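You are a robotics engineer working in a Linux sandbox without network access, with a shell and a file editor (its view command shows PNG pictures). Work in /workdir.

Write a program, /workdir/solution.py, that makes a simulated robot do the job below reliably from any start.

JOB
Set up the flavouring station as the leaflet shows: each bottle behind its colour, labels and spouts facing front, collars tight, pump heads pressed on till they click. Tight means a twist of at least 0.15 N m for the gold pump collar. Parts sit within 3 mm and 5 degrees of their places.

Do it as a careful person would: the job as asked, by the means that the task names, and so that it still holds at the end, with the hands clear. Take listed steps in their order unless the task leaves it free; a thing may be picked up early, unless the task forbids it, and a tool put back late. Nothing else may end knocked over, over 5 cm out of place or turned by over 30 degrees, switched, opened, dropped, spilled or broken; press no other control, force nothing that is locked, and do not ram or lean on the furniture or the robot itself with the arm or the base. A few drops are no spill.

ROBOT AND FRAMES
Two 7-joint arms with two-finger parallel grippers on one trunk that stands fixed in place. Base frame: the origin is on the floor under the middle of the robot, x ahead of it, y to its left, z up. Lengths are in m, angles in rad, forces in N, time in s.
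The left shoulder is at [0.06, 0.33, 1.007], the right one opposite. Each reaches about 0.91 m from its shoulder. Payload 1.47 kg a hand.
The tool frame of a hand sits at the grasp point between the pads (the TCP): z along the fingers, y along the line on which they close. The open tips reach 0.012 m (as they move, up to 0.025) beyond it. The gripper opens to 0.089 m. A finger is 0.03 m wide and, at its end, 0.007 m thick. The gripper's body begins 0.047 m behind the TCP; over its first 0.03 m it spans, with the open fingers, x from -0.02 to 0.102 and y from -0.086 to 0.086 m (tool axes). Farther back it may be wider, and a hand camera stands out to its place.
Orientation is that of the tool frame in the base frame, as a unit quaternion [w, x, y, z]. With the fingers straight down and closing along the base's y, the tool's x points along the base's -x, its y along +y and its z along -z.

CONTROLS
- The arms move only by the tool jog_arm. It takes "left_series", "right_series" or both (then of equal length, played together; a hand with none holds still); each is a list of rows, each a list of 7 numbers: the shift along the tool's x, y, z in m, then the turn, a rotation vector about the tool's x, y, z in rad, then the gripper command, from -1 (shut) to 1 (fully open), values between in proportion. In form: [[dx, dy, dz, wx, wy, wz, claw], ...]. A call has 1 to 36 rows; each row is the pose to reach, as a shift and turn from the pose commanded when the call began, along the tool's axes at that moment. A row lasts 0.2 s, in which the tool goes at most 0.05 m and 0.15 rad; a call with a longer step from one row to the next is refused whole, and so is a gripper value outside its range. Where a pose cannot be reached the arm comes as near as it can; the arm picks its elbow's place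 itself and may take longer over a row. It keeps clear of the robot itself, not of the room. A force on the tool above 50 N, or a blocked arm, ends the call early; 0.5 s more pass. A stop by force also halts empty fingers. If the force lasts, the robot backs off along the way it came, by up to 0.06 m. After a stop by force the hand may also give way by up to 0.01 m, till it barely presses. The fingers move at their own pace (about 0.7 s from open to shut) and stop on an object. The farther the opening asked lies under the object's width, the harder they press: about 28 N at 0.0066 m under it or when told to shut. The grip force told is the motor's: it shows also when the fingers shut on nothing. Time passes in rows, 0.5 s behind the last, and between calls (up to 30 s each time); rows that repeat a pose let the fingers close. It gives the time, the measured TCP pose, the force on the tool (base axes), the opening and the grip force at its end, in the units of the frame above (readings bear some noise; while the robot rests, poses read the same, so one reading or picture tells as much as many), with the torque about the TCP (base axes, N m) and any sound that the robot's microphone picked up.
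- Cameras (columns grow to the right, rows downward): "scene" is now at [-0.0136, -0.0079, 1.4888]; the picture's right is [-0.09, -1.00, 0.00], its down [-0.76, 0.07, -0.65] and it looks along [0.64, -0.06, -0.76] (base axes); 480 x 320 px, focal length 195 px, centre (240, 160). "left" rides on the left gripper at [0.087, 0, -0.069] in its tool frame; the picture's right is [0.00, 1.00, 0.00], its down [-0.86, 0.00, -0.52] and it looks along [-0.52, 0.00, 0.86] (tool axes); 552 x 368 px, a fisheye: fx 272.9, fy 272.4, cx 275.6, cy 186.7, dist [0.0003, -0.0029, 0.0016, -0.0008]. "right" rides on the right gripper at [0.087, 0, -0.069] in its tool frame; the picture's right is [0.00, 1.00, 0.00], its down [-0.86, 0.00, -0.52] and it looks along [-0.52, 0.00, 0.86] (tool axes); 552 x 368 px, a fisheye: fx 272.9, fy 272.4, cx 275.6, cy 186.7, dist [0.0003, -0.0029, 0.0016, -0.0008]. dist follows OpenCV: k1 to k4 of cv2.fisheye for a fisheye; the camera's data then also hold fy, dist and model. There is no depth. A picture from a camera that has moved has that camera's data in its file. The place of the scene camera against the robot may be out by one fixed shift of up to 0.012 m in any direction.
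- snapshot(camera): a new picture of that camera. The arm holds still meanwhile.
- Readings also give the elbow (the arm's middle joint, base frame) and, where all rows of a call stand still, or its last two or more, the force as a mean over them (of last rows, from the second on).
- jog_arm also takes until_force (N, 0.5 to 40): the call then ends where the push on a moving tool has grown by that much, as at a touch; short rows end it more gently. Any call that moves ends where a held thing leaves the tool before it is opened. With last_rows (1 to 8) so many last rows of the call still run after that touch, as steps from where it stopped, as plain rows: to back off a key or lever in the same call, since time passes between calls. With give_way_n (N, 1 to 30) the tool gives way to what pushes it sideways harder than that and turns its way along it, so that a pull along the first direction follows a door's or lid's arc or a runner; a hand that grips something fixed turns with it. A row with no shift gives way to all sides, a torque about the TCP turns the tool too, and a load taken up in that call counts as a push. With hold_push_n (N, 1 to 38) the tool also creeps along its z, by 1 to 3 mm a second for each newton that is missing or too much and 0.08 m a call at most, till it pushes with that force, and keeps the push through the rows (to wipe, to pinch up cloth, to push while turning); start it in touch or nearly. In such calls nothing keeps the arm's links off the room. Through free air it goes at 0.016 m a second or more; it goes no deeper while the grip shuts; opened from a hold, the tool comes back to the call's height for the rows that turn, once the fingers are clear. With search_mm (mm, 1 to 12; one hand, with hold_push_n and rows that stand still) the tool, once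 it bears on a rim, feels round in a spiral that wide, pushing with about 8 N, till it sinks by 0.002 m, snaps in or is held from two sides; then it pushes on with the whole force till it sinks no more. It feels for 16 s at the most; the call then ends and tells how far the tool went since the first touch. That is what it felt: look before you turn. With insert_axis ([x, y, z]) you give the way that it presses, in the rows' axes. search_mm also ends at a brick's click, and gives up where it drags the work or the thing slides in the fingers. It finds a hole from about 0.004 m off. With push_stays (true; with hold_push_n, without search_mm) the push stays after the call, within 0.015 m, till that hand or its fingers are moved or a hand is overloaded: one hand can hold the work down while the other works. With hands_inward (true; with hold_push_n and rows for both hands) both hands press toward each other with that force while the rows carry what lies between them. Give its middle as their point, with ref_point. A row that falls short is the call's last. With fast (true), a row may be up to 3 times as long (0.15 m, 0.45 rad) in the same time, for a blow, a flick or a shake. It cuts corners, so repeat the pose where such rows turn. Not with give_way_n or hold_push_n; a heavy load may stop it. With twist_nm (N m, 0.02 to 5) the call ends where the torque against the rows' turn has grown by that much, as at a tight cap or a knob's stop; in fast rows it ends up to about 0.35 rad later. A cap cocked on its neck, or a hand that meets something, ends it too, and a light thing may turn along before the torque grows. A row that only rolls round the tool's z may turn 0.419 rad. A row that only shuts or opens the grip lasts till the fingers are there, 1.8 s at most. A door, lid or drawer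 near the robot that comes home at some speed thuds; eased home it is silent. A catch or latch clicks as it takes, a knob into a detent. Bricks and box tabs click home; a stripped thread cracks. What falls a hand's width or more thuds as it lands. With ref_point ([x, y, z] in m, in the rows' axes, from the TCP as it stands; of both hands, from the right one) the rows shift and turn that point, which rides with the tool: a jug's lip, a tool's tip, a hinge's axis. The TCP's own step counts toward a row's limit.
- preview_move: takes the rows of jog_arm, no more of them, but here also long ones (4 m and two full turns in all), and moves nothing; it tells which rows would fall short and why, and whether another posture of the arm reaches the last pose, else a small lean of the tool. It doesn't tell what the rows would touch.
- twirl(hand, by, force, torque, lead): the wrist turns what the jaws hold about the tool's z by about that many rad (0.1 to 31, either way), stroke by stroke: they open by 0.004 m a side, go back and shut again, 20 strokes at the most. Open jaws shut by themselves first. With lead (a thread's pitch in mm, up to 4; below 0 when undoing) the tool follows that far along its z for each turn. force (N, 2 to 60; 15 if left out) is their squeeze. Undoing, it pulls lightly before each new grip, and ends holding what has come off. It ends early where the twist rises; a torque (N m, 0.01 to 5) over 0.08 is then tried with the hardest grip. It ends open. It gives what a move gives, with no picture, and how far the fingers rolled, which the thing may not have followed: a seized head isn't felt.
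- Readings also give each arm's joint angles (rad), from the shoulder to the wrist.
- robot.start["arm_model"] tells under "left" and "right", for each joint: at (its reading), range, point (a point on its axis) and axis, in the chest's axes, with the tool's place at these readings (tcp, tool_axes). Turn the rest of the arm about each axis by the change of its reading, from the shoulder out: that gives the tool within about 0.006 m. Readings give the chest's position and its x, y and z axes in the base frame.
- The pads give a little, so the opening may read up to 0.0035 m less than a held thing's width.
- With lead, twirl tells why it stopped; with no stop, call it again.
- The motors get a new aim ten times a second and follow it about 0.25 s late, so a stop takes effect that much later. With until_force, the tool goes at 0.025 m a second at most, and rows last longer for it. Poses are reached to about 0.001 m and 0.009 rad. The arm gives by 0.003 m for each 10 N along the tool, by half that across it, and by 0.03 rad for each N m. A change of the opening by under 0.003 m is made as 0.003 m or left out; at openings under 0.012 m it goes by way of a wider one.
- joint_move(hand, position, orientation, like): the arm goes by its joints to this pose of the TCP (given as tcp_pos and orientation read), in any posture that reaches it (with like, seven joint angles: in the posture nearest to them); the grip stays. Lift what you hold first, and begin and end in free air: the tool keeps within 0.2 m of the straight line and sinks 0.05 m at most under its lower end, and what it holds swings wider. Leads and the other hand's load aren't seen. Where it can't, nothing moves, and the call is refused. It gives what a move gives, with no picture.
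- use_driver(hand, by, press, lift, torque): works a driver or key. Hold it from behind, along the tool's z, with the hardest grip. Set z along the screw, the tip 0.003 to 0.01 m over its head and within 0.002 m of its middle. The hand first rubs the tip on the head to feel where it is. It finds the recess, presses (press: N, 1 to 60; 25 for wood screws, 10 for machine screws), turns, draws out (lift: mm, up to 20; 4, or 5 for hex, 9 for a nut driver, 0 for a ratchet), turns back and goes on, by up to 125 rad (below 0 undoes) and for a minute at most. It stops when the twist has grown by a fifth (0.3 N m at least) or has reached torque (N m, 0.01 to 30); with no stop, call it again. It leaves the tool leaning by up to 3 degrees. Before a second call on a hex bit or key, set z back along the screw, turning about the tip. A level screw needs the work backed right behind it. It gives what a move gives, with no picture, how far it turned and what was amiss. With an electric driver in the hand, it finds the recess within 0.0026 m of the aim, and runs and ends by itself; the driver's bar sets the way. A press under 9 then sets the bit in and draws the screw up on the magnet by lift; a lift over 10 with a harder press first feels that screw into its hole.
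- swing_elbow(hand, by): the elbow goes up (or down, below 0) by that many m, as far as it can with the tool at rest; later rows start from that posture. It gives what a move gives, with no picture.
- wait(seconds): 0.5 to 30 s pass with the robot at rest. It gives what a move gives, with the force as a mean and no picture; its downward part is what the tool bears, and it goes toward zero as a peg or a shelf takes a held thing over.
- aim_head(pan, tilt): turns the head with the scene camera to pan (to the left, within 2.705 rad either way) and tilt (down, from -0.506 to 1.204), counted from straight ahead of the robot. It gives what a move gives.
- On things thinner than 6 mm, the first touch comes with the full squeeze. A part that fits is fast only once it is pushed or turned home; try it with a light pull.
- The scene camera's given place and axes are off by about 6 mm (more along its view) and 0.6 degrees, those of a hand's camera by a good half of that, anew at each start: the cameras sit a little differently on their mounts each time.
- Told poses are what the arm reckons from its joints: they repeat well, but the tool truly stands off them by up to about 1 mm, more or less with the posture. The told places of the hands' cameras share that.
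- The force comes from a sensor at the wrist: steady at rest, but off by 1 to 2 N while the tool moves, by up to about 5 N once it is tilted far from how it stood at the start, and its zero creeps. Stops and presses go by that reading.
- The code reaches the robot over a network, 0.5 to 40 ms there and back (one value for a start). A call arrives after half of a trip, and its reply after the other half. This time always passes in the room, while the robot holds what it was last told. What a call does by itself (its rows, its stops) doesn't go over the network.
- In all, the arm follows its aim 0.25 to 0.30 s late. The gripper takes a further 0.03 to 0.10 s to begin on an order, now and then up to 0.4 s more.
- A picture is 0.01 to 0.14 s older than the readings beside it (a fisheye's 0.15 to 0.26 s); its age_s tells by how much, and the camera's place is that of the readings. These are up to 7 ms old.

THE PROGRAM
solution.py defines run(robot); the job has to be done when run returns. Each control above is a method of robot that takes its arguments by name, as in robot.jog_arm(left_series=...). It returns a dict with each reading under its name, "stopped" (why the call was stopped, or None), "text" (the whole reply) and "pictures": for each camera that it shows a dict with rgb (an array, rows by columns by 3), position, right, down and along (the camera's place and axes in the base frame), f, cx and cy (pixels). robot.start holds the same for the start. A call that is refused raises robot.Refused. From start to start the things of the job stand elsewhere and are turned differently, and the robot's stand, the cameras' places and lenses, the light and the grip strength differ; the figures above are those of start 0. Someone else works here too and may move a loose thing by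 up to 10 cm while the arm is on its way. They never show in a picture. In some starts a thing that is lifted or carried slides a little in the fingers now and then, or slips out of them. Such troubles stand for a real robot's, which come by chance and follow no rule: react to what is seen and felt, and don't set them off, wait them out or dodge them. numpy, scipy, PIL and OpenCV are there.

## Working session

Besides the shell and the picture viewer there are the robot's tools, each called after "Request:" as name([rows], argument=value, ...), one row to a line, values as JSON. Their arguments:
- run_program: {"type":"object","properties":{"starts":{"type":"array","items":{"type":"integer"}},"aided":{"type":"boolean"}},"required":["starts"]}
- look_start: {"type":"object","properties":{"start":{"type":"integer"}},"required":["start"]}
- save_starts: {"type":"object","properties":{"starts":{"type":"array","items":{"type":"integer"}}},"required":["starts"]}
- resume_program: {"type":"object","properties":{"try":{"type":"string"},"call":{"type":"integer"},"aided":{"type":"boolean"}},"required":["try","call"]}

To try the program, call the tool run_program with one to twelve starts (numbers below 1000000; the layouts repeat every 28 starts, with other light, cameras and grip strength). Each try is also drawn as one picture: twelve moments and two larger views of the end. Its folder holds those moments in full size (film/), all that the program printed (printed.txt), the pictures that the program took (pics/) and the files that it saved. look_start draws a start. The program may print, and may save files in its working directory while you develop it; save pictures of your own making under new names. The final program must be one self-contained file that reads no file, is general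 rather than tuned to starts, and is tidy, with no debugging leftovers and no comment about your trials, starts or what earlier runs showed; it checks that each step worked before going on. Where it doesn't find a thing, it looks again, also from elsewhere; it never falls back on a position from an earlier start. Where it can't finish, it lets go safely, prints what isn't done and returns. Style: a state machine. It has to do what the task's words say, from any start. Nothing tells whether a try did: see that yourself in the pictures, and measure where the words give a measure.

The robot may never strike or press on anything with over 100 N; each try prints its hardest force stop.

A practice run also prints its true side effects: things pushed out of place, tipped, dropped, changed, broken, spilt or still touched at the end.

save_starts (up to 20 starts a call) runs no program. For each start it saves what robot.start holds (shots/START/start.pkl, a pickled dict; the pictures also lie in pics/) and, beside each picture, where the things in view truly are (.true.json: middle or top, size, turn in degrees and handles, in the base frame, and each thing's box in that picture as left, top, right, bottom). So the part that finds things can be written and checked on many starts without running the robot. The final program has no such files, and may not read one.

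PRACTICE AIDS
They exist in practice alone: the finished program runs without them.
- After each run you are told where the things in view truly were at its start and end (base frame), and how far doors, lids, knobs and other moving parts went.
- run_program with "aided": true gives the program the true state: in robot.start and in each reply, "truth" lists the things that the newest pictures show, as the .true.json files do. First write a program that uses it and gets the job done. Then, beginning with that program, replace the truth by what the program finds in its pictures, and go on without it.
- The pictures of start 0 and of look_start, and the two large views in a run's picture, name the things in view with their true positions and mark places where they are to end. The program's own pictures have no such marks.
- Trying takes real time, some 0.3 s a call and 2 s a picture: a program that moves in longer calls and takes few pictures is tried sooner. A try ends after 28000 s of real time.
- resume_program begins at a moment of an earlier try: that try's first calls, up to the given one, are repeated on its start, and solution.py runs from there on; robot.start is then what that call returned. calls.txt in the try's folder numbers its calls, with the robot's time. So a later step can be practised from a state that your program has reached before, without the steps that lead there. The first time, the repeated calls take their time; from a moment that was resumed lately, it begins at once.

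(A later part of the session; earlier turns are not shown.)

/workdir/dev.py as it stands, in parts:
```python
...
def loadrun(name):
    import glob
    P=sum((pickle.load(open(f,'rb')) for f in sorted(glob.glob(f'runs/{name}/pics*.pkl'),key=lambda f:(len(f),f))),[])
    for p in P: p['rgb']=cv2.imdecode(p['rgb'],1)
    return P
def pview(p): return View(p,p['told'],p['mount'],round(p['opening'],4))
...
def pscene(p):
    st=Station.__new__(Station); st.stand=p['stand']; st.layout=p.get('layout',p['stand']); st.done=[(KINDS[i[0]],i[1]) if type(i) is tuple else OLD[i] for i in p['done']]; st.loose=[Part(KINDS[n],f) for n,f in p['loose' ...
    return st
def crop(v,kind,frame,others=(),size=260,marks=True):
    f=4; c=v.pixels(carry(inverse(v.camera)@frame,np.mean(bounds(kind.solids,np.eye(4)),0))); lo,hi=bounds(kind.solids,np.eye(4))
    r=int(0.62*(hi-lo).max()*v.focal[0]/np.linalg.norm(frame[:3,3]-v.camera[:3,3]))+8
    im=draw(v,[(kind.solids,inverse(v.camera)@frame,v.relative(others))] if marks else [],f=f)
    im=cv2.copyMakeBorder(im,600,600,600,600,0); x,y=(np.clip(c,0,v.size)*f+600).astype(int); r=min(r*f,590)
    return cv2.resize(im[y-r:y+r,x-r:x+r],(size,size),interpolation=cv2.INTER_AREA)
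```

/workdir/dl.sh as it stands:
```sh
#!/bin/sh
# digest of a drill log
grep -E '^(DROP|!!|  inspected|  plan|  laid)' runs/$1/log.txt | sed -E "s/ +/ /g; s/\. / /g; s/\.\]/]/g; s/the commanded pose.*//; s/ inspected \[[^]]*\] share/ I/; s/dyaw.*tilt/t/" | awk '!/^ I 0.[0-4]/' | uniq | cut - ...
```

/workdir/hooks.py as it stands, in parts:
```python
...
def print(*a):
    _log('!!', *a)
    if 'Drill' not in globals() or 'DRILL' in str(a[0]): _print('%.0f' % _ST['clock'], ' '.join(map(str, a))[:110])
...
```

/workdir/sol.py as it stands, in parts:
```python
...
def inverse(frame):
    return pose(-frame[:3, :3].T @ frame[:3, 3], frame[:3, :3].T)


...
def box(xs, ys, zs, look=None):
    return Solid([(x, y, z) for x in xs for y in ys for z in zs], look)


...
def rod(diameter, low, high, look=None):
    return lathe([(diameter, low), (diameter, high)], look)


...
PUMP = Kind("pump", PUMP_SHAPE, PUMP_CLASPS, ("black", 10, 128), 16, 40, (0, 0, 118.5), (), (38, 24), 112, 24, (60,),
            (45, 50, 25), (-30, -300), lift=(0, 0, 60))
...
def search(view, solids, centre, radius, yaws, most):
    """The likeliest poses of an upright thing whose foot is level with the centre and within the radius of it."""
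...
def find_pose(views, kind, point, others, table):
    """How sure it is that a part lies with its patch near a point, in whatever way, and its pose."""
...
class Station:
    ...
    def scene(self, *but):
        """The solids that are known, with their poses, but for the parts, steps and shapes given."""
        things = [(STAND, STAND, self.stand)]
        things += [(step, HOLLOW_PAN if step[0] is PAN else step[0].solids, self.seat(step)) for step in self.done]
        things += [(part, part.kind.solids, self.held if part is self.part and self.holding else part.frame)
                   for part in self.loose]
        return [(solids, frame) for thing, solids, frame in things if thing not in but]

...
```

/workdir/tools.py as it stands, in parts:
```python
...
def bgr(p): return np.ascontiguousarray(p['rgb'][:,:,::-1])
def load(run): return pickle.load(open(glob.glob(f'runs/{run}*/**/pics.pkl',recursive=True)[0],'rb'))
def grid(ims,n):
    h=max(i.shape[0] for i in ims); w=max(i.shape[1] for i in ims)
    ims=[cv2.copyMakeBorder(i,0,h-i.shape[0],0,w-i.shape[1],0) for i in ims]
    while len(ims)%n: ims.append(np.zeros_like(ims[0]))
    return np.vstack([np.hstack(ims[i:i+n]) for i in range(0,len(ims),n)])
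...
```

Request:
run_program(starts=[101,104,107,108,2,9,13,22])

```text
start 101: the program ran to its end; ended at 2031 s after 1311 calls; force stops 0; side effects: none; picture: runs/021_start101/film.png
truly, at the start (base frame, m): oak syrup stand middle [0.74, 0.055, 0.773], turned -90.0 degrees; square caramel bottle middle [0.717, 0.474, 0.816], turned -90.0 degrees; square mint bottle middle [0.717, 0.398, 0.816], turned -90.0 degrees; square cherry bottle middle [0.717, 0.322, 0.816], turned -90.0 degrees; square blueberry bottle middle [0.717, 0.246, 0.816], turned -90.0 degrees; dip tube pump middle [0.705, -0.159, 0.829], turned -91.0 degrees; dip tube pump middle [0.704, -0.229, 0.829], turned -91.0 degrees; dip tube pump middle [0.703, -0.299, 0.829], turned -91.0 degrees; dip tube pump middle [0.702, -0.369, 0.829], turned -91.0 degrees; black drip pan middle [0.634, -0.263, 0.762], turned -91.0 degrees; steel drip grate middle [0.556, -0.262, 0.773], turned -91.0 degrees; gold pump collar middle [0.645, 0.474, 0.764], turned -90.0 degrees; gold pump collar middle [0.645, 0.398, 0.764], turned -90.0 degrees; gold pump collar middle [0.645, 0.322, 0.764], turned -90.0 degrees; gold pump collar middle [0.645, 0.246, 0.764], turned -90.0 degrees; black pump head middle [0.578, 0.474, 0.765], turned -90.0 degrees
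truly, at the end (base frame, m): oak syrup stand middle [0.739, 0.055, 0.773], turned -90.0 degrees; square caramel bottle middle [0.777, 0.153, 0.824], turned -90.0 degrees; square mint bottle middle [0.777, 0.087, 0.824], turned -90.0 degrees; square cherry bottle middle [0.777, 0.022, 0.824], turned -90.0 degrees; square blueberry bottle middle [0.777, -0.045, 0.824], turned -90.0 degrees; dip tube pump middle [0.777, 0.154, 0.849], turned -65.0 degrees; dip tube pump middle [0.777, 0.087, 0.849], turned -63.0 degrees; dip tube pump middle [0.777, 0.022, 0.849], turned -69.0 degrees; dip tube pump middle [0.776, -0.045, 0.849], turned -64.0 degrees; black drip pan middle [0.706, 0.056, 0.77], turned -90.0 degrees; steel drip grate middle [0.706, 0.057, 0.778], turned -90.0 degrees; gold pump collar middle [0.777, 0.153, 0.891], turned -120.0 degrees; gold pump collar middle [0.777, 0.087, 0.891], turned -116.0 degrees; gold pump collar middle [0.777, 0.022, 0.891], turned -110.0 degrees; gold pump collar middle [0.777, -0.045, 0.891], turned -100.0 degrees; black pump head middle [0.755, 0.153, 0.925], turned -90.0 degrees
992 DRILL OK orange bottle 3
1775 DRILL OK head on the red bottle 5
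1978 DRILL OK head on the green bottle 2
done 18 of 18 clock 2031.3

start 104: the program ran to its end; ended at 3109 s after 2179 calls; force stops 0; side effects: none; picture: runs/021_start104/film.png
truly, at the start (base frame, m): oak syrup stand middle [0.69, 0.005, 0.773], turned -90.0 degrees; square caramel bottle middle [0.667, 0.424, 0.816], turned -90.0 degrees; square mint bottle middle [0.667, 0.348, 0.816], turned -90.0 degrees; square cherry bottle middle [0.667, 0.272, 0.816], turned -90.0 degrees; square blueberry bottle middle [0.667, 0.196, 0.816], turned -90.0 degrees; dip tube pump middle [0.675, -0.195, 0.829], turned -90.0 degrees; dip tube pump middle [0.675, -0.265, 0.829], turned -90.0 degrees; dip tube pump middle [0.675, -0.335, 0.829], turned -90.0 degrees; dip tube pump middle [0.675, -0.405, 0.829], turned -90.0 degrees; black drip pan middle [0.605, -0.3, 0.762], turned -90.0 degrees; steel drip grate middle [0.511, -0.254, 0.774], turned -100.0 degrees; gold pump collar middle [0.595, 0.424, 0.764], turned -90.0 degrees; gold pump collar middle [0.595, 0.348, 0.764], turned -90.0 degrees; gold pump collar middle [0.595, 0.272, 0.764], turned -90.0 degrees; gold pump collar middle [0.595, 0.196, 0.764], turned -90.0 degrees; black pump head middle [0.528, 0.424, 0.765], turned -90.0 degrees
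truly, at the end (base frame, m): oak syrup stand middle [0.69, 0.005, 0.773], turned -90.0 degrees; square caramel bottle middle [0.728, 0.103, 0.824], turned -90.0 degrees; square mint bottle middle [0.638, 0.266, 0.778], turned 171.0 degrees; square cherry bottle middle [0.728, -0.028, 0.824], turned -90.0 degrees; square blueberry bottle middle [0.728, -0.094, 0.824], turned -90.0 degrees; dip tube pump middle [0.727, 0.103, 0.849], turned -65.0 degrees; dip tube pump middle [0.475, -0.147, 0.758], turned 105.0 degrees; dip tube pump middle [0.728, -0.094, 0.849], turned -69.0 degrees; dip tube pump middle [0.675, -0.406, 0.829], turned -90.0 degrees; black drip pan middle [0.658, 0.004, 0.77], turned -90.0 degrees; steel drip grate middle [0.658, 0.003, 0.778], turned -90.0 degrees; gold pump collar middle [0.595, 0.424, 0.764], turned -90.0 degrees; gold pump collar middle [0.595, 0.348, 0.764], turned -90.0 degrees; gold pump collar middle [0.728, 0.103, 0.891], turned -104.0 degrees; gold pump collar middle [0.728, -0.094, 0.891], turned -162.0 degrees; black pump head middle [0.528, 0.424, 0.765], turned -90.0 degrees
613 DRILL OK blue bottle 3
1040 DRILL FAILED green bottle 9
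2472 DRILL FAILED pump on the red bottle 9
3052 DRILL OK head on the blue bottle 4
done 11 of 18 clock 3108.6

start 107: the program ran to its end; ended at 2370 s after 1566 calls; force stops 0; side effects: none; picture: runs/021_start107/film.png
truly, at the start (base frame, m): oak syrup stand middle [0.69, 0.105, 0.773], turned -90.0 degrees; square caramel bottle middle [0.652, 0.543, 0.816], turned -91.0 degrees; square mint bottle middle [0.65, 0.467, 0.816], turned -91.0 degrees; square cherry bottle middle [0.648, 0.391, 0.816], turned -91.0 degrees; square blueberry bottle middle [0.646, 0.315, 0.816], turned -91.0 degrees; dip tube pump middle [0.673, -0.112, 0.829], turned -92.0 degrees; dip tube pump middle [0.67, -0.182, 0.829], turned -92.0 degrees; dip tube pump middle [0.667, -0.252, 0.829], turned -92.0 degrees; dip tube pump middle [0.665, -0.322, 0.829], turned -92.0 degrees; black drip pan middle [0.599, -0.215, 0.762], turned -92.0 degrees; steel drip grate middle [0.51, -0.246, 0.774], turned -105.0 degrees; gold pump collar middle [0.58, 0.545, 0.764], turned -91.0 degrees; gold pump collar middle [0.578, 0.469, 0.764], turned -91.0 degrees; gold pump collar middle [0.576, 0.393, 0.764], turned -91.0 degrees; gold pump collar middle [0.574, 0.317, 0.764], turned -91.0 degrees; black pump head middle [0.512, 0.546, 0.765], turned -91.0 degrees
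truly, at the end (base frame, m): oak syrup stand middle [0.689, 0.105, 0.773], turned -90.0 degrees; square caramel bottle middle [0.727, 0.204, 0.824], turned -90.0 degrees; square mint bottle middle [0.727, 0.138, 0.824], turned -90.0 degrees; square cherry bottle middle [0.728, 0.071, 0.824], turned -90.0 degrees; square blueberry bottle middle [0.728, 0.006, 0.824], turned -90.0 degrees; dip tube pump middle [0.728, 0.203, 0.849], turned -67.0 degrees; dip tube pump middle [0.727, 0.138, 0.849], turned -70.0 degrees; dip tube pump middle [0.727, 0.071, 0.849], turned -62.0 degrees; dip tube pump middle [0.728, 0.006, 0.849], turned 44.0 degrees; black drip pan middle [0.658, 0.106, 0.77], turned -90.0 degrees; steel drip grate middle [0.659, 0.107, 0.778], turned -90.0 degrees; gold pump collar middle [0.727, 0.204, 0.891], turned -115.0 degrees; gold pump collar middle [0.727, 0.138, 0.891], turned -121.0 degrees; gold pump collar middle [0.728, 0.071, 0.891], turned -117.0 degrees; gold pump collar middle [0.728, 0.006, 0.891], turned -111.0 degrees; black pump head middle [0.707, 0.204, 0.925], turned -93.0 degrees
500 DRILL OK blue bottle 2
740 DRILL OK red bottle 2
1403 DRILL OK orange bottle 2
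1995 DRILL OK pump on the blue bottle 2
done 18 of 18 clock 2369.6

start 108: the program ran to its end; ended at 3163 s after 1749 calls; force stops 1, the hardest at 72 N; side effects: ss caramel broken; picture: runs/021_start108/film.png
truly, at the start (base frame, m): oak syrup stand middle [0.74, 0.005, 0.773], turned -90.0 degrees; square caramel bottle middle [0.712, 0.427, 0.816], turned -93.0 degrees; square mint bottle middle [0.707, 0.352, 0.816], turned -93.0 degrees; square cherry bottle middle [0.702, 0.276, 0.816], turned -93.0 degrees; square blueberry bottle middle [0.698, 0.2, 0.816], turned -93.0 degrees; dip tube pump middle [0.725, -0.195, 0.829], turned -90.0 degrees; dip tube pump middle [0.725, -0.265, 0.829], turned -90.0 degrees; dip tube pump middle [0.725, -0.335, 0.829], turned -90.0 degrees; dip tube pump middle [0.725, -0.405, 0.829], turned -90.0 degrees; black drip pan middle [0.655, -0.3, 0.762], turned -90.0 degrees; steel drip grate middle [0.577, -0.3, 0.773], turned -90.0 degrees; gold pump collar middle [0.64, 0.432, 0.764], turned -93.0 degrees; gold pump collar middle [0.635, 0.356, 0.764], turned -93.0 degrees; gold pump collar middle [0.63, 0.28, 0.764], turned -93.0 degrees; gold pump collar middle [0.626, 0.204, 0.764], turned -93.0 degrees; black pump head middle [0.572, 0.436, 0.765], turned -93.0 degrees
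truly, at the end (base frame, m): oak syrup stand middle [0.741, 0.006, 0.773], turned -90.0 degrees; square caramel bottle middle [8.155, -26.009, -59.974], turned -173.0 degrees; square mint bottle middle [0.779, 0.039, 0.824], turned -90.0 degrees; square cherry bottle middle [0.779, -0.027, 0.824], turned -90.0 degrees; square blueberry bottle middle [0.779, -0.094, 0.824], turned -90.0 degrees; dip tube pump middle [0.779, 0.039, 0.849], turned -70.0 degrees; dip tube pump middle [0.779, -0.027, 0.849], turned -70.0 degrees; dip tube pump middle [0.778, -0.093, 0.849], turned -70.0 degrees; dip tube pump middle [0.725, -0.405, 0.829], turned -90.0 degrees; black drip pan middle [0.709, 0.006, 0.77], turned -90.0 degrees; steel drip grate middle [0.708, 0.007, 0.778], turned -90.0 degrees; gold pump collar middle [0.648, 0.433, 0.764], turned -94.0 degrees; gold pump collar middle [0.779, 0.039, 0.891], turned -123.0 degrees; gold pump collar middle [0.779, -0.027, 0.891], turned -108.0 degrees; gold pump collar middle [0.779, -0.094, 0.891], turned -98.0 degrees; black pump head middle [0.582, 0.439, 0.765], turned -95.0 degrees
2358 DRILL FAILED orange bottle 4
3157 DRILL OK head on the green bottle 4
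done 14 of 18 clock 3163.3

start 2: the program ran to its end; ended at 1442 s after 903 calls; force stops 0; side effects: none; picture: runs/021_start2/film.png
truly, at the start (base frame, m): oak syrup stand middle [0.64, -0.095, 0.773], turned -90.0 degrees; square caramel bottle middle [0.598, 0.353, 0.816], turned -86.0 degrees; square mint bottle middle [0.604, 0.277, 0.816], turned -86.0 degrees; square cherry bottle middle [0.609, 0.201, 0.816], turned -86.0 degrees; square blueberry bottle middle [0.614, 0.125, 0.816], turned -86.0 degrees; dip tube pump middle [0.603, -0.302, 0.829], turned -87.0 degrees; dip tube pump middle [0.607, -0.371, 0.829], turned -87.0 degrees; dip tube pump middle [0.611, -0.441, 0.829], turned -87.0 degrees; dip tube pump middle [0.615, -0.511, 0.829], turned -87.0 degrees; black drip pan middle [0.539, -0.41, 0.762], turned -87.0 degrees; steel drip grate middle [0.461, -0.414, 0.773], turned -87.0 degrees; gold pump collar middle [0.527, 0.348, 0.764], turned -86.0 degrees; gold pump collar middle [0.532, 0.272, 0.764], turned -86.0 degrees; gold pump collar middle [0.537, 0.196, 0.764], turned -86.0 degrees; gold pump collar middle [0.542, 0.12, 0.764], turned -86.0 degrees; black pump head middle [0.459, 0.343, 0.765], turned -86.0 degrees
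truly, at the end (base frame, m): oak syrup stand middle [0.64, -0.095, 0.773], turned -90.0 degrees; square caramel bottle middle [0.678, 0.004, 0.824], turned -90.0 degrees; square mint bottle middle [0.678, -0.062, 0.824], turned -90.0 degrees; square cherry bottle middle [0.678, -0.128, 0.824], turned -90.0 degrees; square blueberry bottle middle [0.678, -0.194, 0.824], turned -90.0 degrees; dip tube pump middle [0.678, 0.004, 0.849], turned -62.0 degrees; dip tube pump middle [0.678, -0.062, 0.849], turned -58.0 degrees; dip tube pump middle [0.678, -0.128, 0.849], turned -56.0 degrees; dip tube pump middle [0.678, -0.195, 0.849], turned -59.0 degrees; black drip pan middle [0.607, -0.094, 0.77], turned -90.0 degrees; steel drip grate middle [0.606, -0.093, 0.778], turned -90.0 degrees; gold pump collar middle [0.678, 0.004, 0.891], turned -105.0 degrees; gold pump collar middle [0.678, -0.062, 0.891], turned -116.0 degrees; gold pump collar middle [0.678, -0.128, 0.891], turned -117.0 degrees; gold pump collar middle [0.678, -0.194, 0.891], turned -122.0 degrees; black pump head middle [0.657, 0.004, 0.925], turned -89.0 degrees
848 DRILL OK orange bottle 3
done 18 of 18 clock 1441.6

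start 9: the program ran to its end; ended at 2268 s after 1506 calls; force stops 0; side effects: none; picture: runs/021_start9/film.png
truly, at the start (base frame, m): oak syrup stand middle [0.64, 0.055, 0.773], turned -90.0 degrees; square caramel bottle middle [0.602, 0.481, 0.816], turned -88.0 degrees; square mint bottle middle [0.604, 0.405, 0.816], turned -88.0 degrees; square cherry bottle middle [0.606, 0.329, 0.816], turned -88.0 degrees; square blueberry bottle middle [0.609, 0.253, 0.816], turned -88.0 degrees; dip tube pump middle [0.62, -0.161, 0.829], turned -89.0 degrees; dip tube pump middle [0.621, -0.231, 0.829], turned -89.0 degrees; dip tube pump middle [0.623, -0.301, 0.829], turned -89.0 degrees; dip tube pump middle [0.624, -0.371, 0.829], turned -89.0 degrees; black drip pan middle [0.552, -0.267, 0.762], turned -89.0 degrees; steel drip grate middle [0.474, -0.268, 0.773], turned -89.0 degrees; gold pump collar middle [0.53, 0.479, 0.764], turned -88.0 degrees; gold pump collar middle [0.532, 0.403, 0.764], turned -88.0 degrees; gold pump collar middle [0.534, 0.327, 0.764], turned -88.0 degrees; gold pump collar middle [0.537, 0.251, 0.764], turned -88.0 degrees; black pump head middle [0.462, 0.477, 0.765], turned -88.0 degrees
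truly, at the end (base frame, m): oak syrup stand middle [0.639, 0.055, 0.773], turned -90.0 degrees; square caramel bottle middle [0.677, 0.154, 0.824], turned -90.0 degrees; square mint bottle middle [0.678, 0.088, 0.824], turned -90.0 degrees; square cherry bottle middle [0.677, 0.022, 0.824], turned -90.0 degrees; square blueberry bottle middle [0.677, -0.044, 0.824], turned -90.0 degrees; dip tube pump middle [0.677, 0.153, 0.849], turned -58.0 degrees; dip tube pump middle [0.677, 0.088, 0.849], turned -62.0 degrees; dip tube pump middle [0.678, 0.022, 0.849], turned 53.0 degrees; dip tube pump middle [0.677, -0.044, 0.849], turned -58.0 degrees; black drip pan middle [0.607, 0.056, 0.77], turned -90.0 degrees; steel drip grate middle [0.606, 0.057, 0.778], turned -90.0 degrees; gold pump collar middle [0.677, 0.154, 0.891], turned -123.0 degrees; gold pump collar middle [0.678, 0.088, 0.891], turned -103.0 degrees; gold pump collar middle [0.677, 0.022, 0.891], turned -100.0 degrees; gold pump collar middle [0.677, -0.044, 0.891], turned -112.0 degrees; black pump head middle [0.656, 0.154, 0.925], turned -90.0 degrees
484 DRILL OK drip pan 6
1340 DRILL OK green bottle 5
1744 DRILL OK pump on the red bottle 6
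1978 DRILL OK collar on the green bottle 1
2220 DRILL OK head on the green bottle 1
done 18 of 18 clock 2268.2

start 13: the program ran to its end; ended at 2256 s after 1468 calls; force stops 0; side effects: none; picture: runs/021_start13/film.png
truly, at the start (base frame, m): oak syrup stand middle [0.732, 0.056, 0.773], turned -90.0 degrees; square caramel bottle middle [0.702, 0.49, 0.816], turned -90.0 degrees; square mint bottle middle [0.702, 0.414, 0.816], turned -90.0 degrees; square cherry bottle middle [0.702, 0.338, 0.816], turned -90.0 degrees; square blueberry bottle middle [0.703, 0.262, 0.816], turned -90.0 degrees; dip tube pump middle [0.725, -0.145, 0.829], turned -90.0 degrees; dip tube pump middle [0.725, -0.215, 0.829], turned -90.0 degrees; dip tube pump middle [0.725, -0.285, 0.829], turned -90.0 degrees; dip tube pump middle [0.725, -0.355, 0.829], turned -90.0 degrees; black drip pan middle [0.655, -0.25, 0.762], turned -90.0 degrees; steel drip grate middle [0.535, -0.151, 0.768], turned 88.0 degrees; gold pump collar middle [0.63, 0.49, 0.764], turned -90.0 degrees; gold pump collar middle [0.63, 0.414, 0.764], turned -90.0 degrees; gold pump collar middle [0.63, 0.338, 0.764], turned -90.0 degrees; gold pump collar middle [0.631, 0.262, 0.764], turned -90.0 degrees; black pump head middle [0.562, 0.49, 0.765], turned -90.0 degrees
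truly, at the end (base frame, m): oak syrup stand middle [0.732, 0.056, 0.773], turned -90.0 degrees; square caramel bottle middle [0.77, 0.155, 0.824], turned -90.0 degrees; square mint bottle middle [0.771, 0.09, 0.824], turned -90.0 degrees; square cherry bottle middle [0.77, 0.024, 0.824], turned -90.0 degrees; square blueberry bottle middle [0.771, -0.043, 0.824], turned -90.0 degrees; dip tube pump middle [0.77, 0.155, 0.849], turned -65.0 degrees; dip tube pump middle [0.771, 0.09, 0.849], turned -69.0 degrees; dip tube pump middle [0.77, 0.024, 0.849], turned -69.0 degrees; dip tube pump middle [0.77, -0.043, 0.849], turned -70.0 degrees; black drip pan middle [0.701, 0.056, 0.77], turned -90.0 degrees; steel drip grate middle [0.701, 0.055, 0.778], turned 90.0 degrees; gold pump collar middle [0.77, 0.155, 0.891], turned -110.0 degrees; gold pump collar middle [0.771, 0.09, 0.891], turned 96.0 degrees; gold pump collar middle [0.77, 0.024, 0.891], turned -109.0 degrees; gold pump collar middle [0.771, -0.043, 0.891], turned -104.0 degrees; black pump head middle [0.749, 0.154, 0.925], turned -89.0 degrees
442 DRILL OK red bottle 1
1014 DRILL OK green bottle 5
1668 DRILL OK collar on the green bottle 3
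1899 DRILL OK head on the red bottle 1
2251 DRILL OK head on the orange bottle 3
done 18 of 18 clock 2256.4

start 22: the program ran to its end; ended at 2287 s after 1806 calls; force stops 0; side effects: none; picture: runs/021_start22/film.png
truly, at the start (base frame, m): oak syrup stand middle [0.64, 0.005, 0.773], turned -90.0 degrees; square caramel bottle middle [0.599, 0.441, 0.816], turned -87.0 degrees; square mint bottle middle [0.603, 0.365, 0.816], turned -87.0 degrees; square cherry bottle middle [0.607, 0.289, 0.816], turned -87.0 degrees; square blueberry bottle middle [0.611, 0.214, 0.816], turned -87.0 degrees; dip tube pump middle [0.625, -0.208, 0.829], turned -90.0 degrees; dip tube pump middle [0.624, -0.278, 0.829], turned -90.0 degrees; dip tube pump middle [0.624, -0.348, 0.829], turned -90.0 degrees; dip tube pump middle [0.623, -0.418, 0.829], turned -90.0 degrees; black drip pan middle [0.554, -0.312, 0.762], turned -90.0 degrees; steel drip grate middle [0.476, -0.312, 0.773], turned -90.0 degrees; gold pump collar middle [0.527, 0.437, 0.764], turned -87.0 degrees; gold pump collar middle [0.531, 0.362, 0.764], turned -87.0 degrees; gold pump collar middle [0.535, 0.286, 0.764], turned -87.0 degrees; gold pump collar middle [0.539, 0.21, 0.764], turned -87.0 degrees; black pump head middle [0.46, 0.434, 0.765], turned -87.0 degrees
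truly, at the end (base frame, m): oak syrup stand middle [0.639, 0.005, 0.773], turned -90.0 degrees; square caramel bottle middle [0.677, 0.104, 0.824], turned -90.0 degrees; square mint bottle middle [0.678, 0.038, 0.824], turned -90.0 degrees; square cherry bottle middle [0.677, -0.027, 0.824], turned -90.0 degrees; square blueberry bottle middle [0.677, -0.094, 0.824], turned -90.0 degrees; dip tube pump middle [0.677, 0.103, 0.849], turned -65.0 degrees; dip tube pump middle [0.678, 0.037, 0.849], turned -66.0 degrees; dip tube pump middle [0.677, -0.027, 0.849], turned -63.0 degrees; dip tube pump middle [0.535, -0.137, 0.76], turned 81.0 degrees; black drip pan middle [0.606, 0.006, 0.77], turned -90.0 degrees; steel drip grate middle [0.606, 0.007, 0.778], turned -90.0 degrees; gold pump collar middle [0.527, 0.437, 0.764], turned -87.0 degrees; gold pump collar middle [0.677, 0.104, 0.891], turned -113.0 degrees; gold pump collar middle [0.678, 0.038, 0.891], turned -106.0 degrees; gold pump collar middle [0.677, -0.027, 0.891], turned -108.0 degrees; black pump head middle [0.46, 0.434, 0.765], turned -87.0 degrees
430 DRILL OK blue bottle 1
1925 DRILL FAILED pump on the blue bottle 9
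2190 DRILL OK head on the red bottle 1
done 15 of 18 clock 2287.1
```

```bash
cd /workdir; for s in 104 108 22; do echo "=== $s"; W=140 ./dl.sh 021_start$s 1 70; done
```

```text
=== 104
DROP blue bottle [-18.7 -48.6 75 ]
!! bring: drill drop
 I 0.68 at [-109.8 -40.7 35.8] z [-93 7 -36] x [-36 -2 93] -
 plan right w 48 yaw -3 tilt 65 -> yaw -40 tilt -45 lean 1 heading -40
 laid lean 1 heading -40 foot 2.7
 I 0.67 at [-141 1.7 64.6] z [ 0 2 100] x [ 77 -64 1] -
 plan left w 48 yaw -40 tilt 15 -> yaw 0 tilt 15 lean 1 heading -0
 laid lean 1 heading -0 foot -2.6
 I 0.67 at [-139.5 -0.1 64.3] z [ 1 2 100] x [100 -1 -1] -
!! DRILL OK blue bottle 3
DROP green bottle [-19.7 157.7 74.8]
!! bring: drill drop
 I 0.65 at [-54.1 265 29.4] z [15 99 5] x [ 1 -5 100] -
 plan left w 48 yaw -99 tilt 35 -> yaw 40 tilt -50 lean 2 heading 40
!! pick_up: the fingers met something on the way to the green bottle
 I 0.65 at [-53.9 264.9 29.4] z [15 99 5] x [-99 15 2] -
 plan left w 48 yaw 81 tilt -5 -> yaw -70 tilt 78 lean 5 heading 20
!! pick_up: the fingers met something on the way to the green bottle
 I 0.64 at [-53.9 264.9 29.6] z [16 99 4] x [ 1 -4 100] -
 plan left w 48 yaw -99 tilt 35 -> yaw 40 tilt -50 lean 3 heading 40
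!! pick_up: the fingers met something on the way to the green bottle
 I 0.64 at [-53.7 265 29.1] z [15 99 4] x [-99 15 3] -
 plan left w 48 yaw 81 tilt -5 -> yaw -70 tilt 78 lean 5 heading 20
!! pick_up: the fingers met something on the way to the green bottle
!! DRILL FAILED green bottle 9
DROP pump on the red bottle [ -62.2 -178.3 63.5]
!! bring: drill drop
 I 0.50 at [-25.2 -3.5 67.7] z [ 97 1 -25] x [-25 -0 -97] -
 I 0.66 at [-47.2 -38.8 98.3] z [99 1 13] x [ 13 0 -99] -
 plan right w 17 yaw 1 tilt -5 -> yaw 20 tilt 78 lean 0 heading 20
!! pick_up: the fingers do not hold the pump
 I 0.55 at [ -8.5 -103.9 22.2] z [-20 -98 4] x [ -1 -4 -100] -
 I 0.62 at [-20 -60.4 16.8] z [ -2 -99 -15] x [ -0 15 -99] -
 I 0.63 at [-24.7 -95 29.5] z [ -3 -94 -35] x [ 0 35 -94] -
 I 0.52 at [-92.8 188.5 21.2] z [-94 31 13] x [-13 3 -99] -
!! pick_up: no hand gets at the pump as it lies
 I 0.56 at [ 25.1 -62 82.9] z [-92 -36 18] x [-17 -5 -98] -
 I 0.65 at [ -2.6 -117.7 22 ] z [-97 -24 -0] x [ 0 0 -100] -
!! pick_up: no hand gets at the pump as it lies
 I 0.58 at [ 112.1 -202.3 87.6] z [93 0 37] x [ 37 -11 -92] -
 plan right w 17 yaw -2 tilt 15 -> yaw 20 tilt 80 lean 3 heading 20
!! pick_up: the fingers do not hold the pump
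!! DRILL FAILED pump on the red bottle 9
!! grasp: the fingers met something on the way to the collar
 I 0.86 at [-95.5 267.3 15 ] z [ -1 -1 100] x [62 78 2] -
DROP head on the blue bottle [-138.5 26.6 53.3]
!! bring: drill drop
 I 0.78 at [-128.7 -33.7 13.3] z [ 1 1 -100] x [ 12 -99 -1] -
 plan right w 67 yaw 7 tilt 55 -> yaw 90 tilt -30 lean 95 heading 0
 laid lean 95 heading -0 foot 7.9
 I 0.94 at [-126.9 8.8 13.4] z [ -1 -100 1] x [99 -1 16] -
 plan left w 67 yaw -90 tilt -5 -> yaw -60 tilt 63 lean 22 heading 30
 laid lean 22 heading 30 foot 5.5
 I 0.93 at [-129.3 12.6 11.8] z [ 3 -1 100] x [79 61 -2] -
 plan right w 24 yaw 38 tilt 15 -> yaw 0 tilt 15 lean 1 heading -0
 laid lean 1 heading 0 foot 0.4
 I 0.97 at [-118.6 0.3 12.2] z [ 2 -1 100] x [100 2 -2] -
!! DRILL OK head on the blue bottle 4
=== 108
DROP orange bottle [-20.9 333.1 73.5]
!! bring: drill drop
 I 0.52 at [-142.7 369.4 50.6] z [ 86 -36 -36] x [ 33 -14 93] -
 plan left w 48 yaw -23 tilt -25 -> yaw -30 tilt 78 lean 9 heading 150
 laid lean 9 heading 150 foot -6.7
 I 0.58 at [15.2 -6.6 28.8] z [99 1 15] x [ -2 100 5] -
 plan right w 48 yaw 1 tilt 65 -> yaw 30 tilt 55 lean 91 heading 120
!! pick_up: the right hand was stopped: stopped in row 3 (right hand): the force on the tool passed its limit at 72 N (the readings are from
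!! a orange bottle is nowhere to be seen
!! DRILL FAILED orange bottle 4
DROP head on the green bottle [-197.9 357.6 48.4]
!! bring: drill drop
 I 0.61 at [-99.7 428.2 16.1] z [-91 -40 -12] x [ 17 -10 -98] -
 I 0.86 at [-116.2 355.6 16.7] z [ 32 -95 4] x [-94 -31 14] -
 plan left w 67 yaw -72 tilt -15 -> yaw 60 tilt 55 lean 18 heading -30
 laid lean 17 heading -30 foot 8.6
 I 0.87 at [-150.3 -19.8 13.4] z [-87 -50 3] x [ 49 -86 14] -
 plan left w 67 yaw -150 tilt -5 -> yaw -70 tilt 63 lean 21 heading 20
 laid lean 21 heading 20 foot 5.6
 I 0.94 at [-120.8 4.8 11.6] z [ 1 2 100] x [85 52 -2] -
 plan right w 24 yaw 31 tilt 15 -> yaw 0 tilt 15 lean 1 heading 0
 laid lean 1 heading 0 foot 0.5
 I 0.98 at [-119.4 1.6 12.6] z [ 1 -1 100] x [100 2 -1] -
!! DRILL OK head on the green bottle 4
=== 22
DROP blue bottle at lift
!! grasp: drill drop
 I 0.69 at [-26.4 207.3 68.8] z [ -1 -1 100] x [99 12 1] -
!! DRILL OK blue bottle 1
DROP pump on the blue bottle [-139.6 -99.4 59.7]
!! bring: drill drop
!! pick_up: no hand gets at the pump as it lies
 I 0.58 at [ 37.7 -57.9 85.9] z [-98 -20 8] x [ -8 -1 -100] -
 I 0.60 at [-2.3 23.4 43 ] z [99 2 13] x [ 13 7 -99] -
 I 0.59 at [33.2 -7.9 73.6] z [ 1 -99 -16] x [ -1 16 -99] -
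 I 0.59 at [ -55.4 -157 18.4] z [ 95 -30 5] x [ 4 -1 -100] -
 plan left w 17 yaw -178 tilt 15 -> yaw -160 tilt -50 lean 18 heading 20
!! pick_up: the left hand does not reach its goal
 I 0.58 at [ -55.3 -157.2 18.1] z [ 95 -30 6] x [ 5 -2 -100] -
 plan right w 17 yaw -18 tilt -5 -> yaw 20 tilt 78 lean 4 heading 20
!! pick_up: the fingers met something on the way to the pump
 I 0.62 at [ -55.4 -157.1 18.4] z [ 95 -30 3] x [ 3 -1 -100] -
 I 0.50 at [ -55.1 -146 10.9] z [32 95 3] x [ -3 4 -100] -
 plan right w 17 yaw -17 tilt -15 -> yaw 20 tilt 72 lean 1 heading 20
!! pick_up: the fingers met something on the way to the pump
!! DRILL FAILED pump on the blue bottle 9
DROP head on the red bottle [-84 -36.8 156.7]
!! bring: drill drop
 I 0.81 at [-87.4 -60.4 12.5] z [ 1 -4 100] x [ 92 -40 -3] -
!! DRILL OK head on the red bottle 1
```

```bash
cd /workdir && cat > a9.py <<'E'
# show inspect pictures: a9.py run  (lists)  | a9.py run i j k (shows)
from dev import *
import sys,re
run=sys.argv[1]; P=loadrun(run)
if len(sys.argv)==2:
    last=None
    for l in open('runs/%s/log.txt'%run):
        m=re.search(r'pic (\d+)',l)
        if m: last=int(m[1])
        if l.startswith('DROP'): print('\n'+l.strip()[:30],end=': ')
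        m=re.search(r'inspected .* share (\S+) at \[([^\]]*)\]',l)
        if m: print('%d=%s%s'%(last-1,m[1],np.array(m[2].split(),float).round().astype(int).tolist()),end=' ')
    print()
else:
    cv2.imwrite('v/a.png',grid([bgr(P[int(i)]) for i in sys.argv[2:]],3))
E
for s in 104 108 22; do python3 a9.py 021_start$s | cut -c1-900; done
```

```text
DROP blue bottle [-18.7 -48.6 : 24=0.68[-110, -41, 36] 28=0.67[-141, 2, 65] 32=0.67[-140, 0, 64] 
DROP green bottle [-19.7 157.7: 47=0.65[-54, 265, 29] 52=0.65[-54, 265, 29] 57=0.64[-54, 265, 30] 62=0.64[-54, 265, 29] 
DROP pump on the red bottle [ : 77=0.42[16, -71, 80] 79=0.47[-34, -153, 107] 81=0.50[-25, -4, 68] 83=0.49[-2, -101, 41] 87=0.46[-91, 186, 16] 89=0.34[-152, 183, 83] 91=0.26[-17, -194, 10] 93=0.37[-141, 194, 20] 97=0.43[-90, 342, 22] 99=0.47[-88, 422, 13] 101=0.42[-91, 263, 17] 103=0.35[-142, 347, 24] 107=0.27[60, -486, 22] 109=0.31[60, -510, 10] 111=0.28[62, -478, 27] 113=0.28[39, -481, 41] 117=0.38[-36, -156, 101] 119=0.28[-18, -264, 8] 121=0.66[-47, -39, 98] 126=0.23[-161, 152, 81] 128=0.55[-8, -104, 22] 130=0.62[-20, -60, 17] 132=0.63[-25, -95, 30] 136=0.52[-93, 188, 21] 138=0.35[-144, 181, 75] 140=0.25[-17, -194, 9] 142=0.36[-140, 191, 20] 146=0.44[-93, 341, 15] 148=0.47[-90, 423, 12] 150=0.37[-136, 354, 26] 152=0.44[-94, 264, 16] 159=0.56[25, -62, 83] 161=0.30[-150, -149, 13] 163=0.25[-95, -149, 14] 165=0.44[-91, 193, 45] 169=0.30[-137, 176, 84] 171=0.28[-14, -195, 10] 173=0.35[-140
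DROP head on the blue bottle [: 272=0.78[-129, -34, 13] 276=0.94[-127, 9, 13] 280=0.93[-129, 13, 12] 284=0.97[-119, 0, 12] 

DROP orange bottle [-20.9 333.: 36=0.38[21, 81, 28] 38=0.18[14, 134, 29] 40=0.36[12, 73, 40] 42=0.52[-143, 369, 51] 46=0.22[-143, 2, 74] 48=0.38[14, -12, 36] 50=0.37[8, 107, 46] 52=0.58[15, -7, 29] 57=0.23[-146, 3, 72] 59=0.18[34, 97, 118] 61=0.18[-52, -135, 68] 63=0.32[24, -66, 30] 65=0.39[3, 73, 24] 67=0.13[-154, -3, 32] 69=0.21[3, -15, 53] 73=0.31[8, -83, 43] 75=0.13[-46, 102, 27] 77=0.41[10, -11, 38] 79=0.34[18, 114, 30] 81=0.13[50, 128, 76] 83=0.43[20, 78, 24] 85=0.13[-141, -2, 58] 87=0.11[-118, 188, 29] 89=0.37[8, -10, 40] 93=0.14[16, 142, 27] 95=0.16[36, 140, 29] 97=0.05[-65, 170, 71] 99=0.08[-174, 372, 38] 101=0.10[-107, 440, 31] 103=0.31[7, 106, 26] 107=0.16[25, -142, 29] 109=0.20[6, -114, 30] 111=0.29[-26, -155, 79] 113=0.29[47, -116, 26] 115=0.15[-3, -126, 36] 117=0.14[-74, -109, 34] 119=0.00[-255, -292, 119] 121=0.00[-256, -217, 105] 125=0.42[23, 73, 23] 127=0.04[-97, 133, 32
DROP head on the green bottle : 204=0.61[-100, 428, 16] 206=0.86[-116, 356, 17] 210=0.87[-150, -20, 13] 214=0.94[-121, 5, 12] 218=0.98[-119, 2, 13] 

DROP blue bottle at lift: 24=0.69[-26, 207, 69] 
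DROP pump on the blue bottle [: 59=0.43[-55, -153, 39] 61=0.33[92, -252, 53] 63=0.45[-78, -132, 13] 65=0.45[-56, -136, 53] 69=0.45[-55, -155, 30] 71=0.39[-96, 202, 15] 73=0.47[19, 60, 64] 77=0.45[-111, 277, 28] 79=0.42[-114, 352, 28] 81=0.39[-114, 426, 14] 83=0.38[-98, 260, 121] 87=0.39[34, -244, 38] 89=0.29[65, -498, 15] 91=0.28[62, -485, 18] 95=0.31[-14, -274, 24] 99=0.36[-101, -160, 13] 101=0.24[-150, -160, 13] 105=0.36[-96, 227, 15] 112=0.58[38, -58, 86] 114=0.49[-21, 84, 18] 116=0.60[-2, 23, 43] 118=0.59[33, -8, 74] 122=0.43[-97, 200, 20] 124=0.59[-55, -157, 18] 126=0.48[-87, -133, 20] 128=0.42[-80, -126, 12] 132=0.42[-110, 277, 25] 134=0.49[-107, 435, 12] 136=0.40[-104, 353, 23] 138=0.34[-100, 270, 42] 142=0.33[42, -240, 17] 144=0.26[60, -492, 10] 146=0.29[58, -494, 14] 153=0.42[-77, -139, 15] 155=0.58[-55, -157, 18] 157=0.41[-100, 202, 38] 159=0.35[-147, 202, 22] 163=0.48[29, 58, 
DROP head on the red bottle [-: 243=0.81[-87, -60, 12] 
```

```bash
cd /workdir && python3 - <<'E'
from dev import *
A=loadrun('021_start104'); B=loadrun('021_start108'); C=loadrun('021_start22')
cv2.imwrite('v/a.png',grid([bgr(p) for p in (A[47],A[75],A[121],B[42],B[46],B[52],C[57],C[59],C[124])],3))
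E
```

```text
(no output)
```

View /workdir/v/a.png

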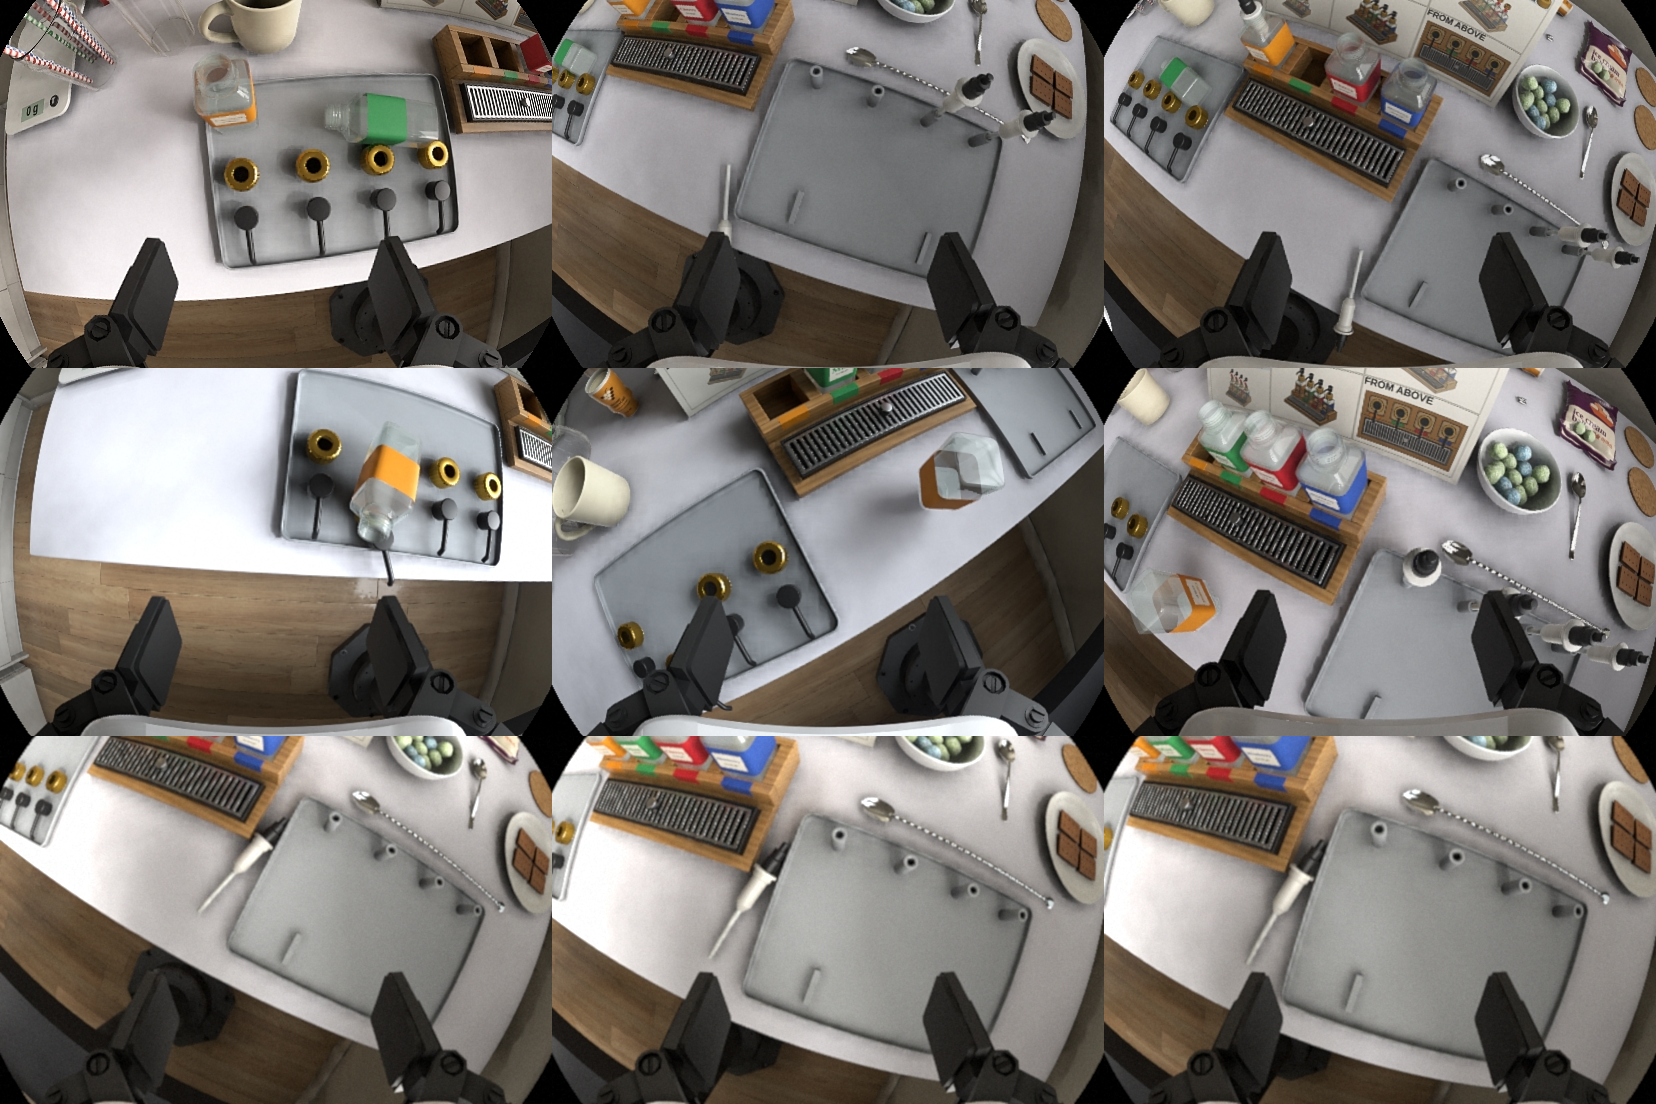

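```bash
cd /workdir && for s in 107 9; do python3 a9.py 021_start$s | grep pump | cut -c1-700; done; OMP_NUM_THREADS=1 python3 - <<'E'
from dev import *
C=loadrun('021_start22'); p=C[124]; V=[pview(p),pview(C[125])]
sh,F=find_pose(V,PUMP,p['note'],pscene(p).scene(),p['stand'][2,3]); print(sh,(inverse(p['stand'])@F)[:3].round(3))
D=copy(PUMP); D.solids=[rod(26.7,113.2,115.8,'white'),rod(15.7,115.8,130,'black'),rod(12.8,130,140.6,'black'),rod(6.6,140.6,150,'black'),rod(17,72,113,'shiny'),box((-2.5,2.5),(-2.5,2.5),(0,72),'shiny')]
ims=[crop(V[0],D,F,size=420,marks=False),crop(V[0],D,F,size=420),crop(V[1],D,F,size=420,marks=False)]
q=[p for p in C if p['tag']=='locate' and p['part'][0]=='pump'][1]; ims.append(crop(pview(q),D,q['part'][1],size=420,marks=False))
cv2.imwrite('v/a.png',grid(ims,4))
print([(r,i,n,t['tilt']) for r,i,n,t,p,q in pickle.load(open('v/strays.pkl','rb')) if n=='pump' or 'bottle' in n])
E
```

```text
DROP pump on the blue bottle [: 114=0.43[-62, -98, 22] 116=0.23[-17, -295, 35] 118=0.51[32, -62, 84] 120=0.28[-10, -220, 11] 124=0.37[-153, 184, 110] 126=0.46[-16, 100, 77] 128=0.44[-9, -89, 44] 132=0.40[-114, 291, 12] 134=0.40[-113, 364, 33] 136=0.36[-161, 287, 19] 138=0.41[-110, 444, 12] 142=0.38[-71, -126, 32] 144=0.24[74, -485, 10] 146=0.57[-38, -108, 45] 148=0.48[-1, -108, 40] 152=0.49[-21, 93, 52] 154=0.53[-22, -1, 42] 
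DROP pump on the red bottle [ : 111=0.77[40, -199, 11] 116=0.79[40, -199, 12] 121=0.80[40, -199, 11] 
0.5853442211435336 [[ 0.04  0.3   0.95 -0.18]
 [-0.01  0.95 -0.3  -0.12]
 [-1.    0.    0.04  0.01]]
[('018_start10', 103, 'orange bottle', 78), ('018_start10', 123, 'orange bottle', 78), ('019_start0', 142, 'pump', 80), ('019_start0', 247, 'pump', 0), ('019_start10', 37, 'red bottle', 90), ('019_start10', 78, 'pump', 85), ('019_start10', 125, 'pump', 85), ('019_start10', 373, 'pump', 85), ('019_start10', 378, 'pump', 85), ('019_start10', 391, 'pump', 85), ('019_start10', 401, 'pump', 85), ('019_start10', 419, 'pump', 85), ('019_start19', 103, 'pump', 85), ('019_start5', 111, 'pump', 95), ('019_start5', 115, 'pump', 95), ('019_start5', 190, 'pump', 96), ('019_start5', 194, 'pump', 96), ('019_start5', 198, 'pump', 96), ('019_start5', 212, 'pump', 96), ('019_start5', 216, 'pump', 73), ('019_start5', 380, 'pump', 85), ('019_start5', 591, 'pump', 85)]
```

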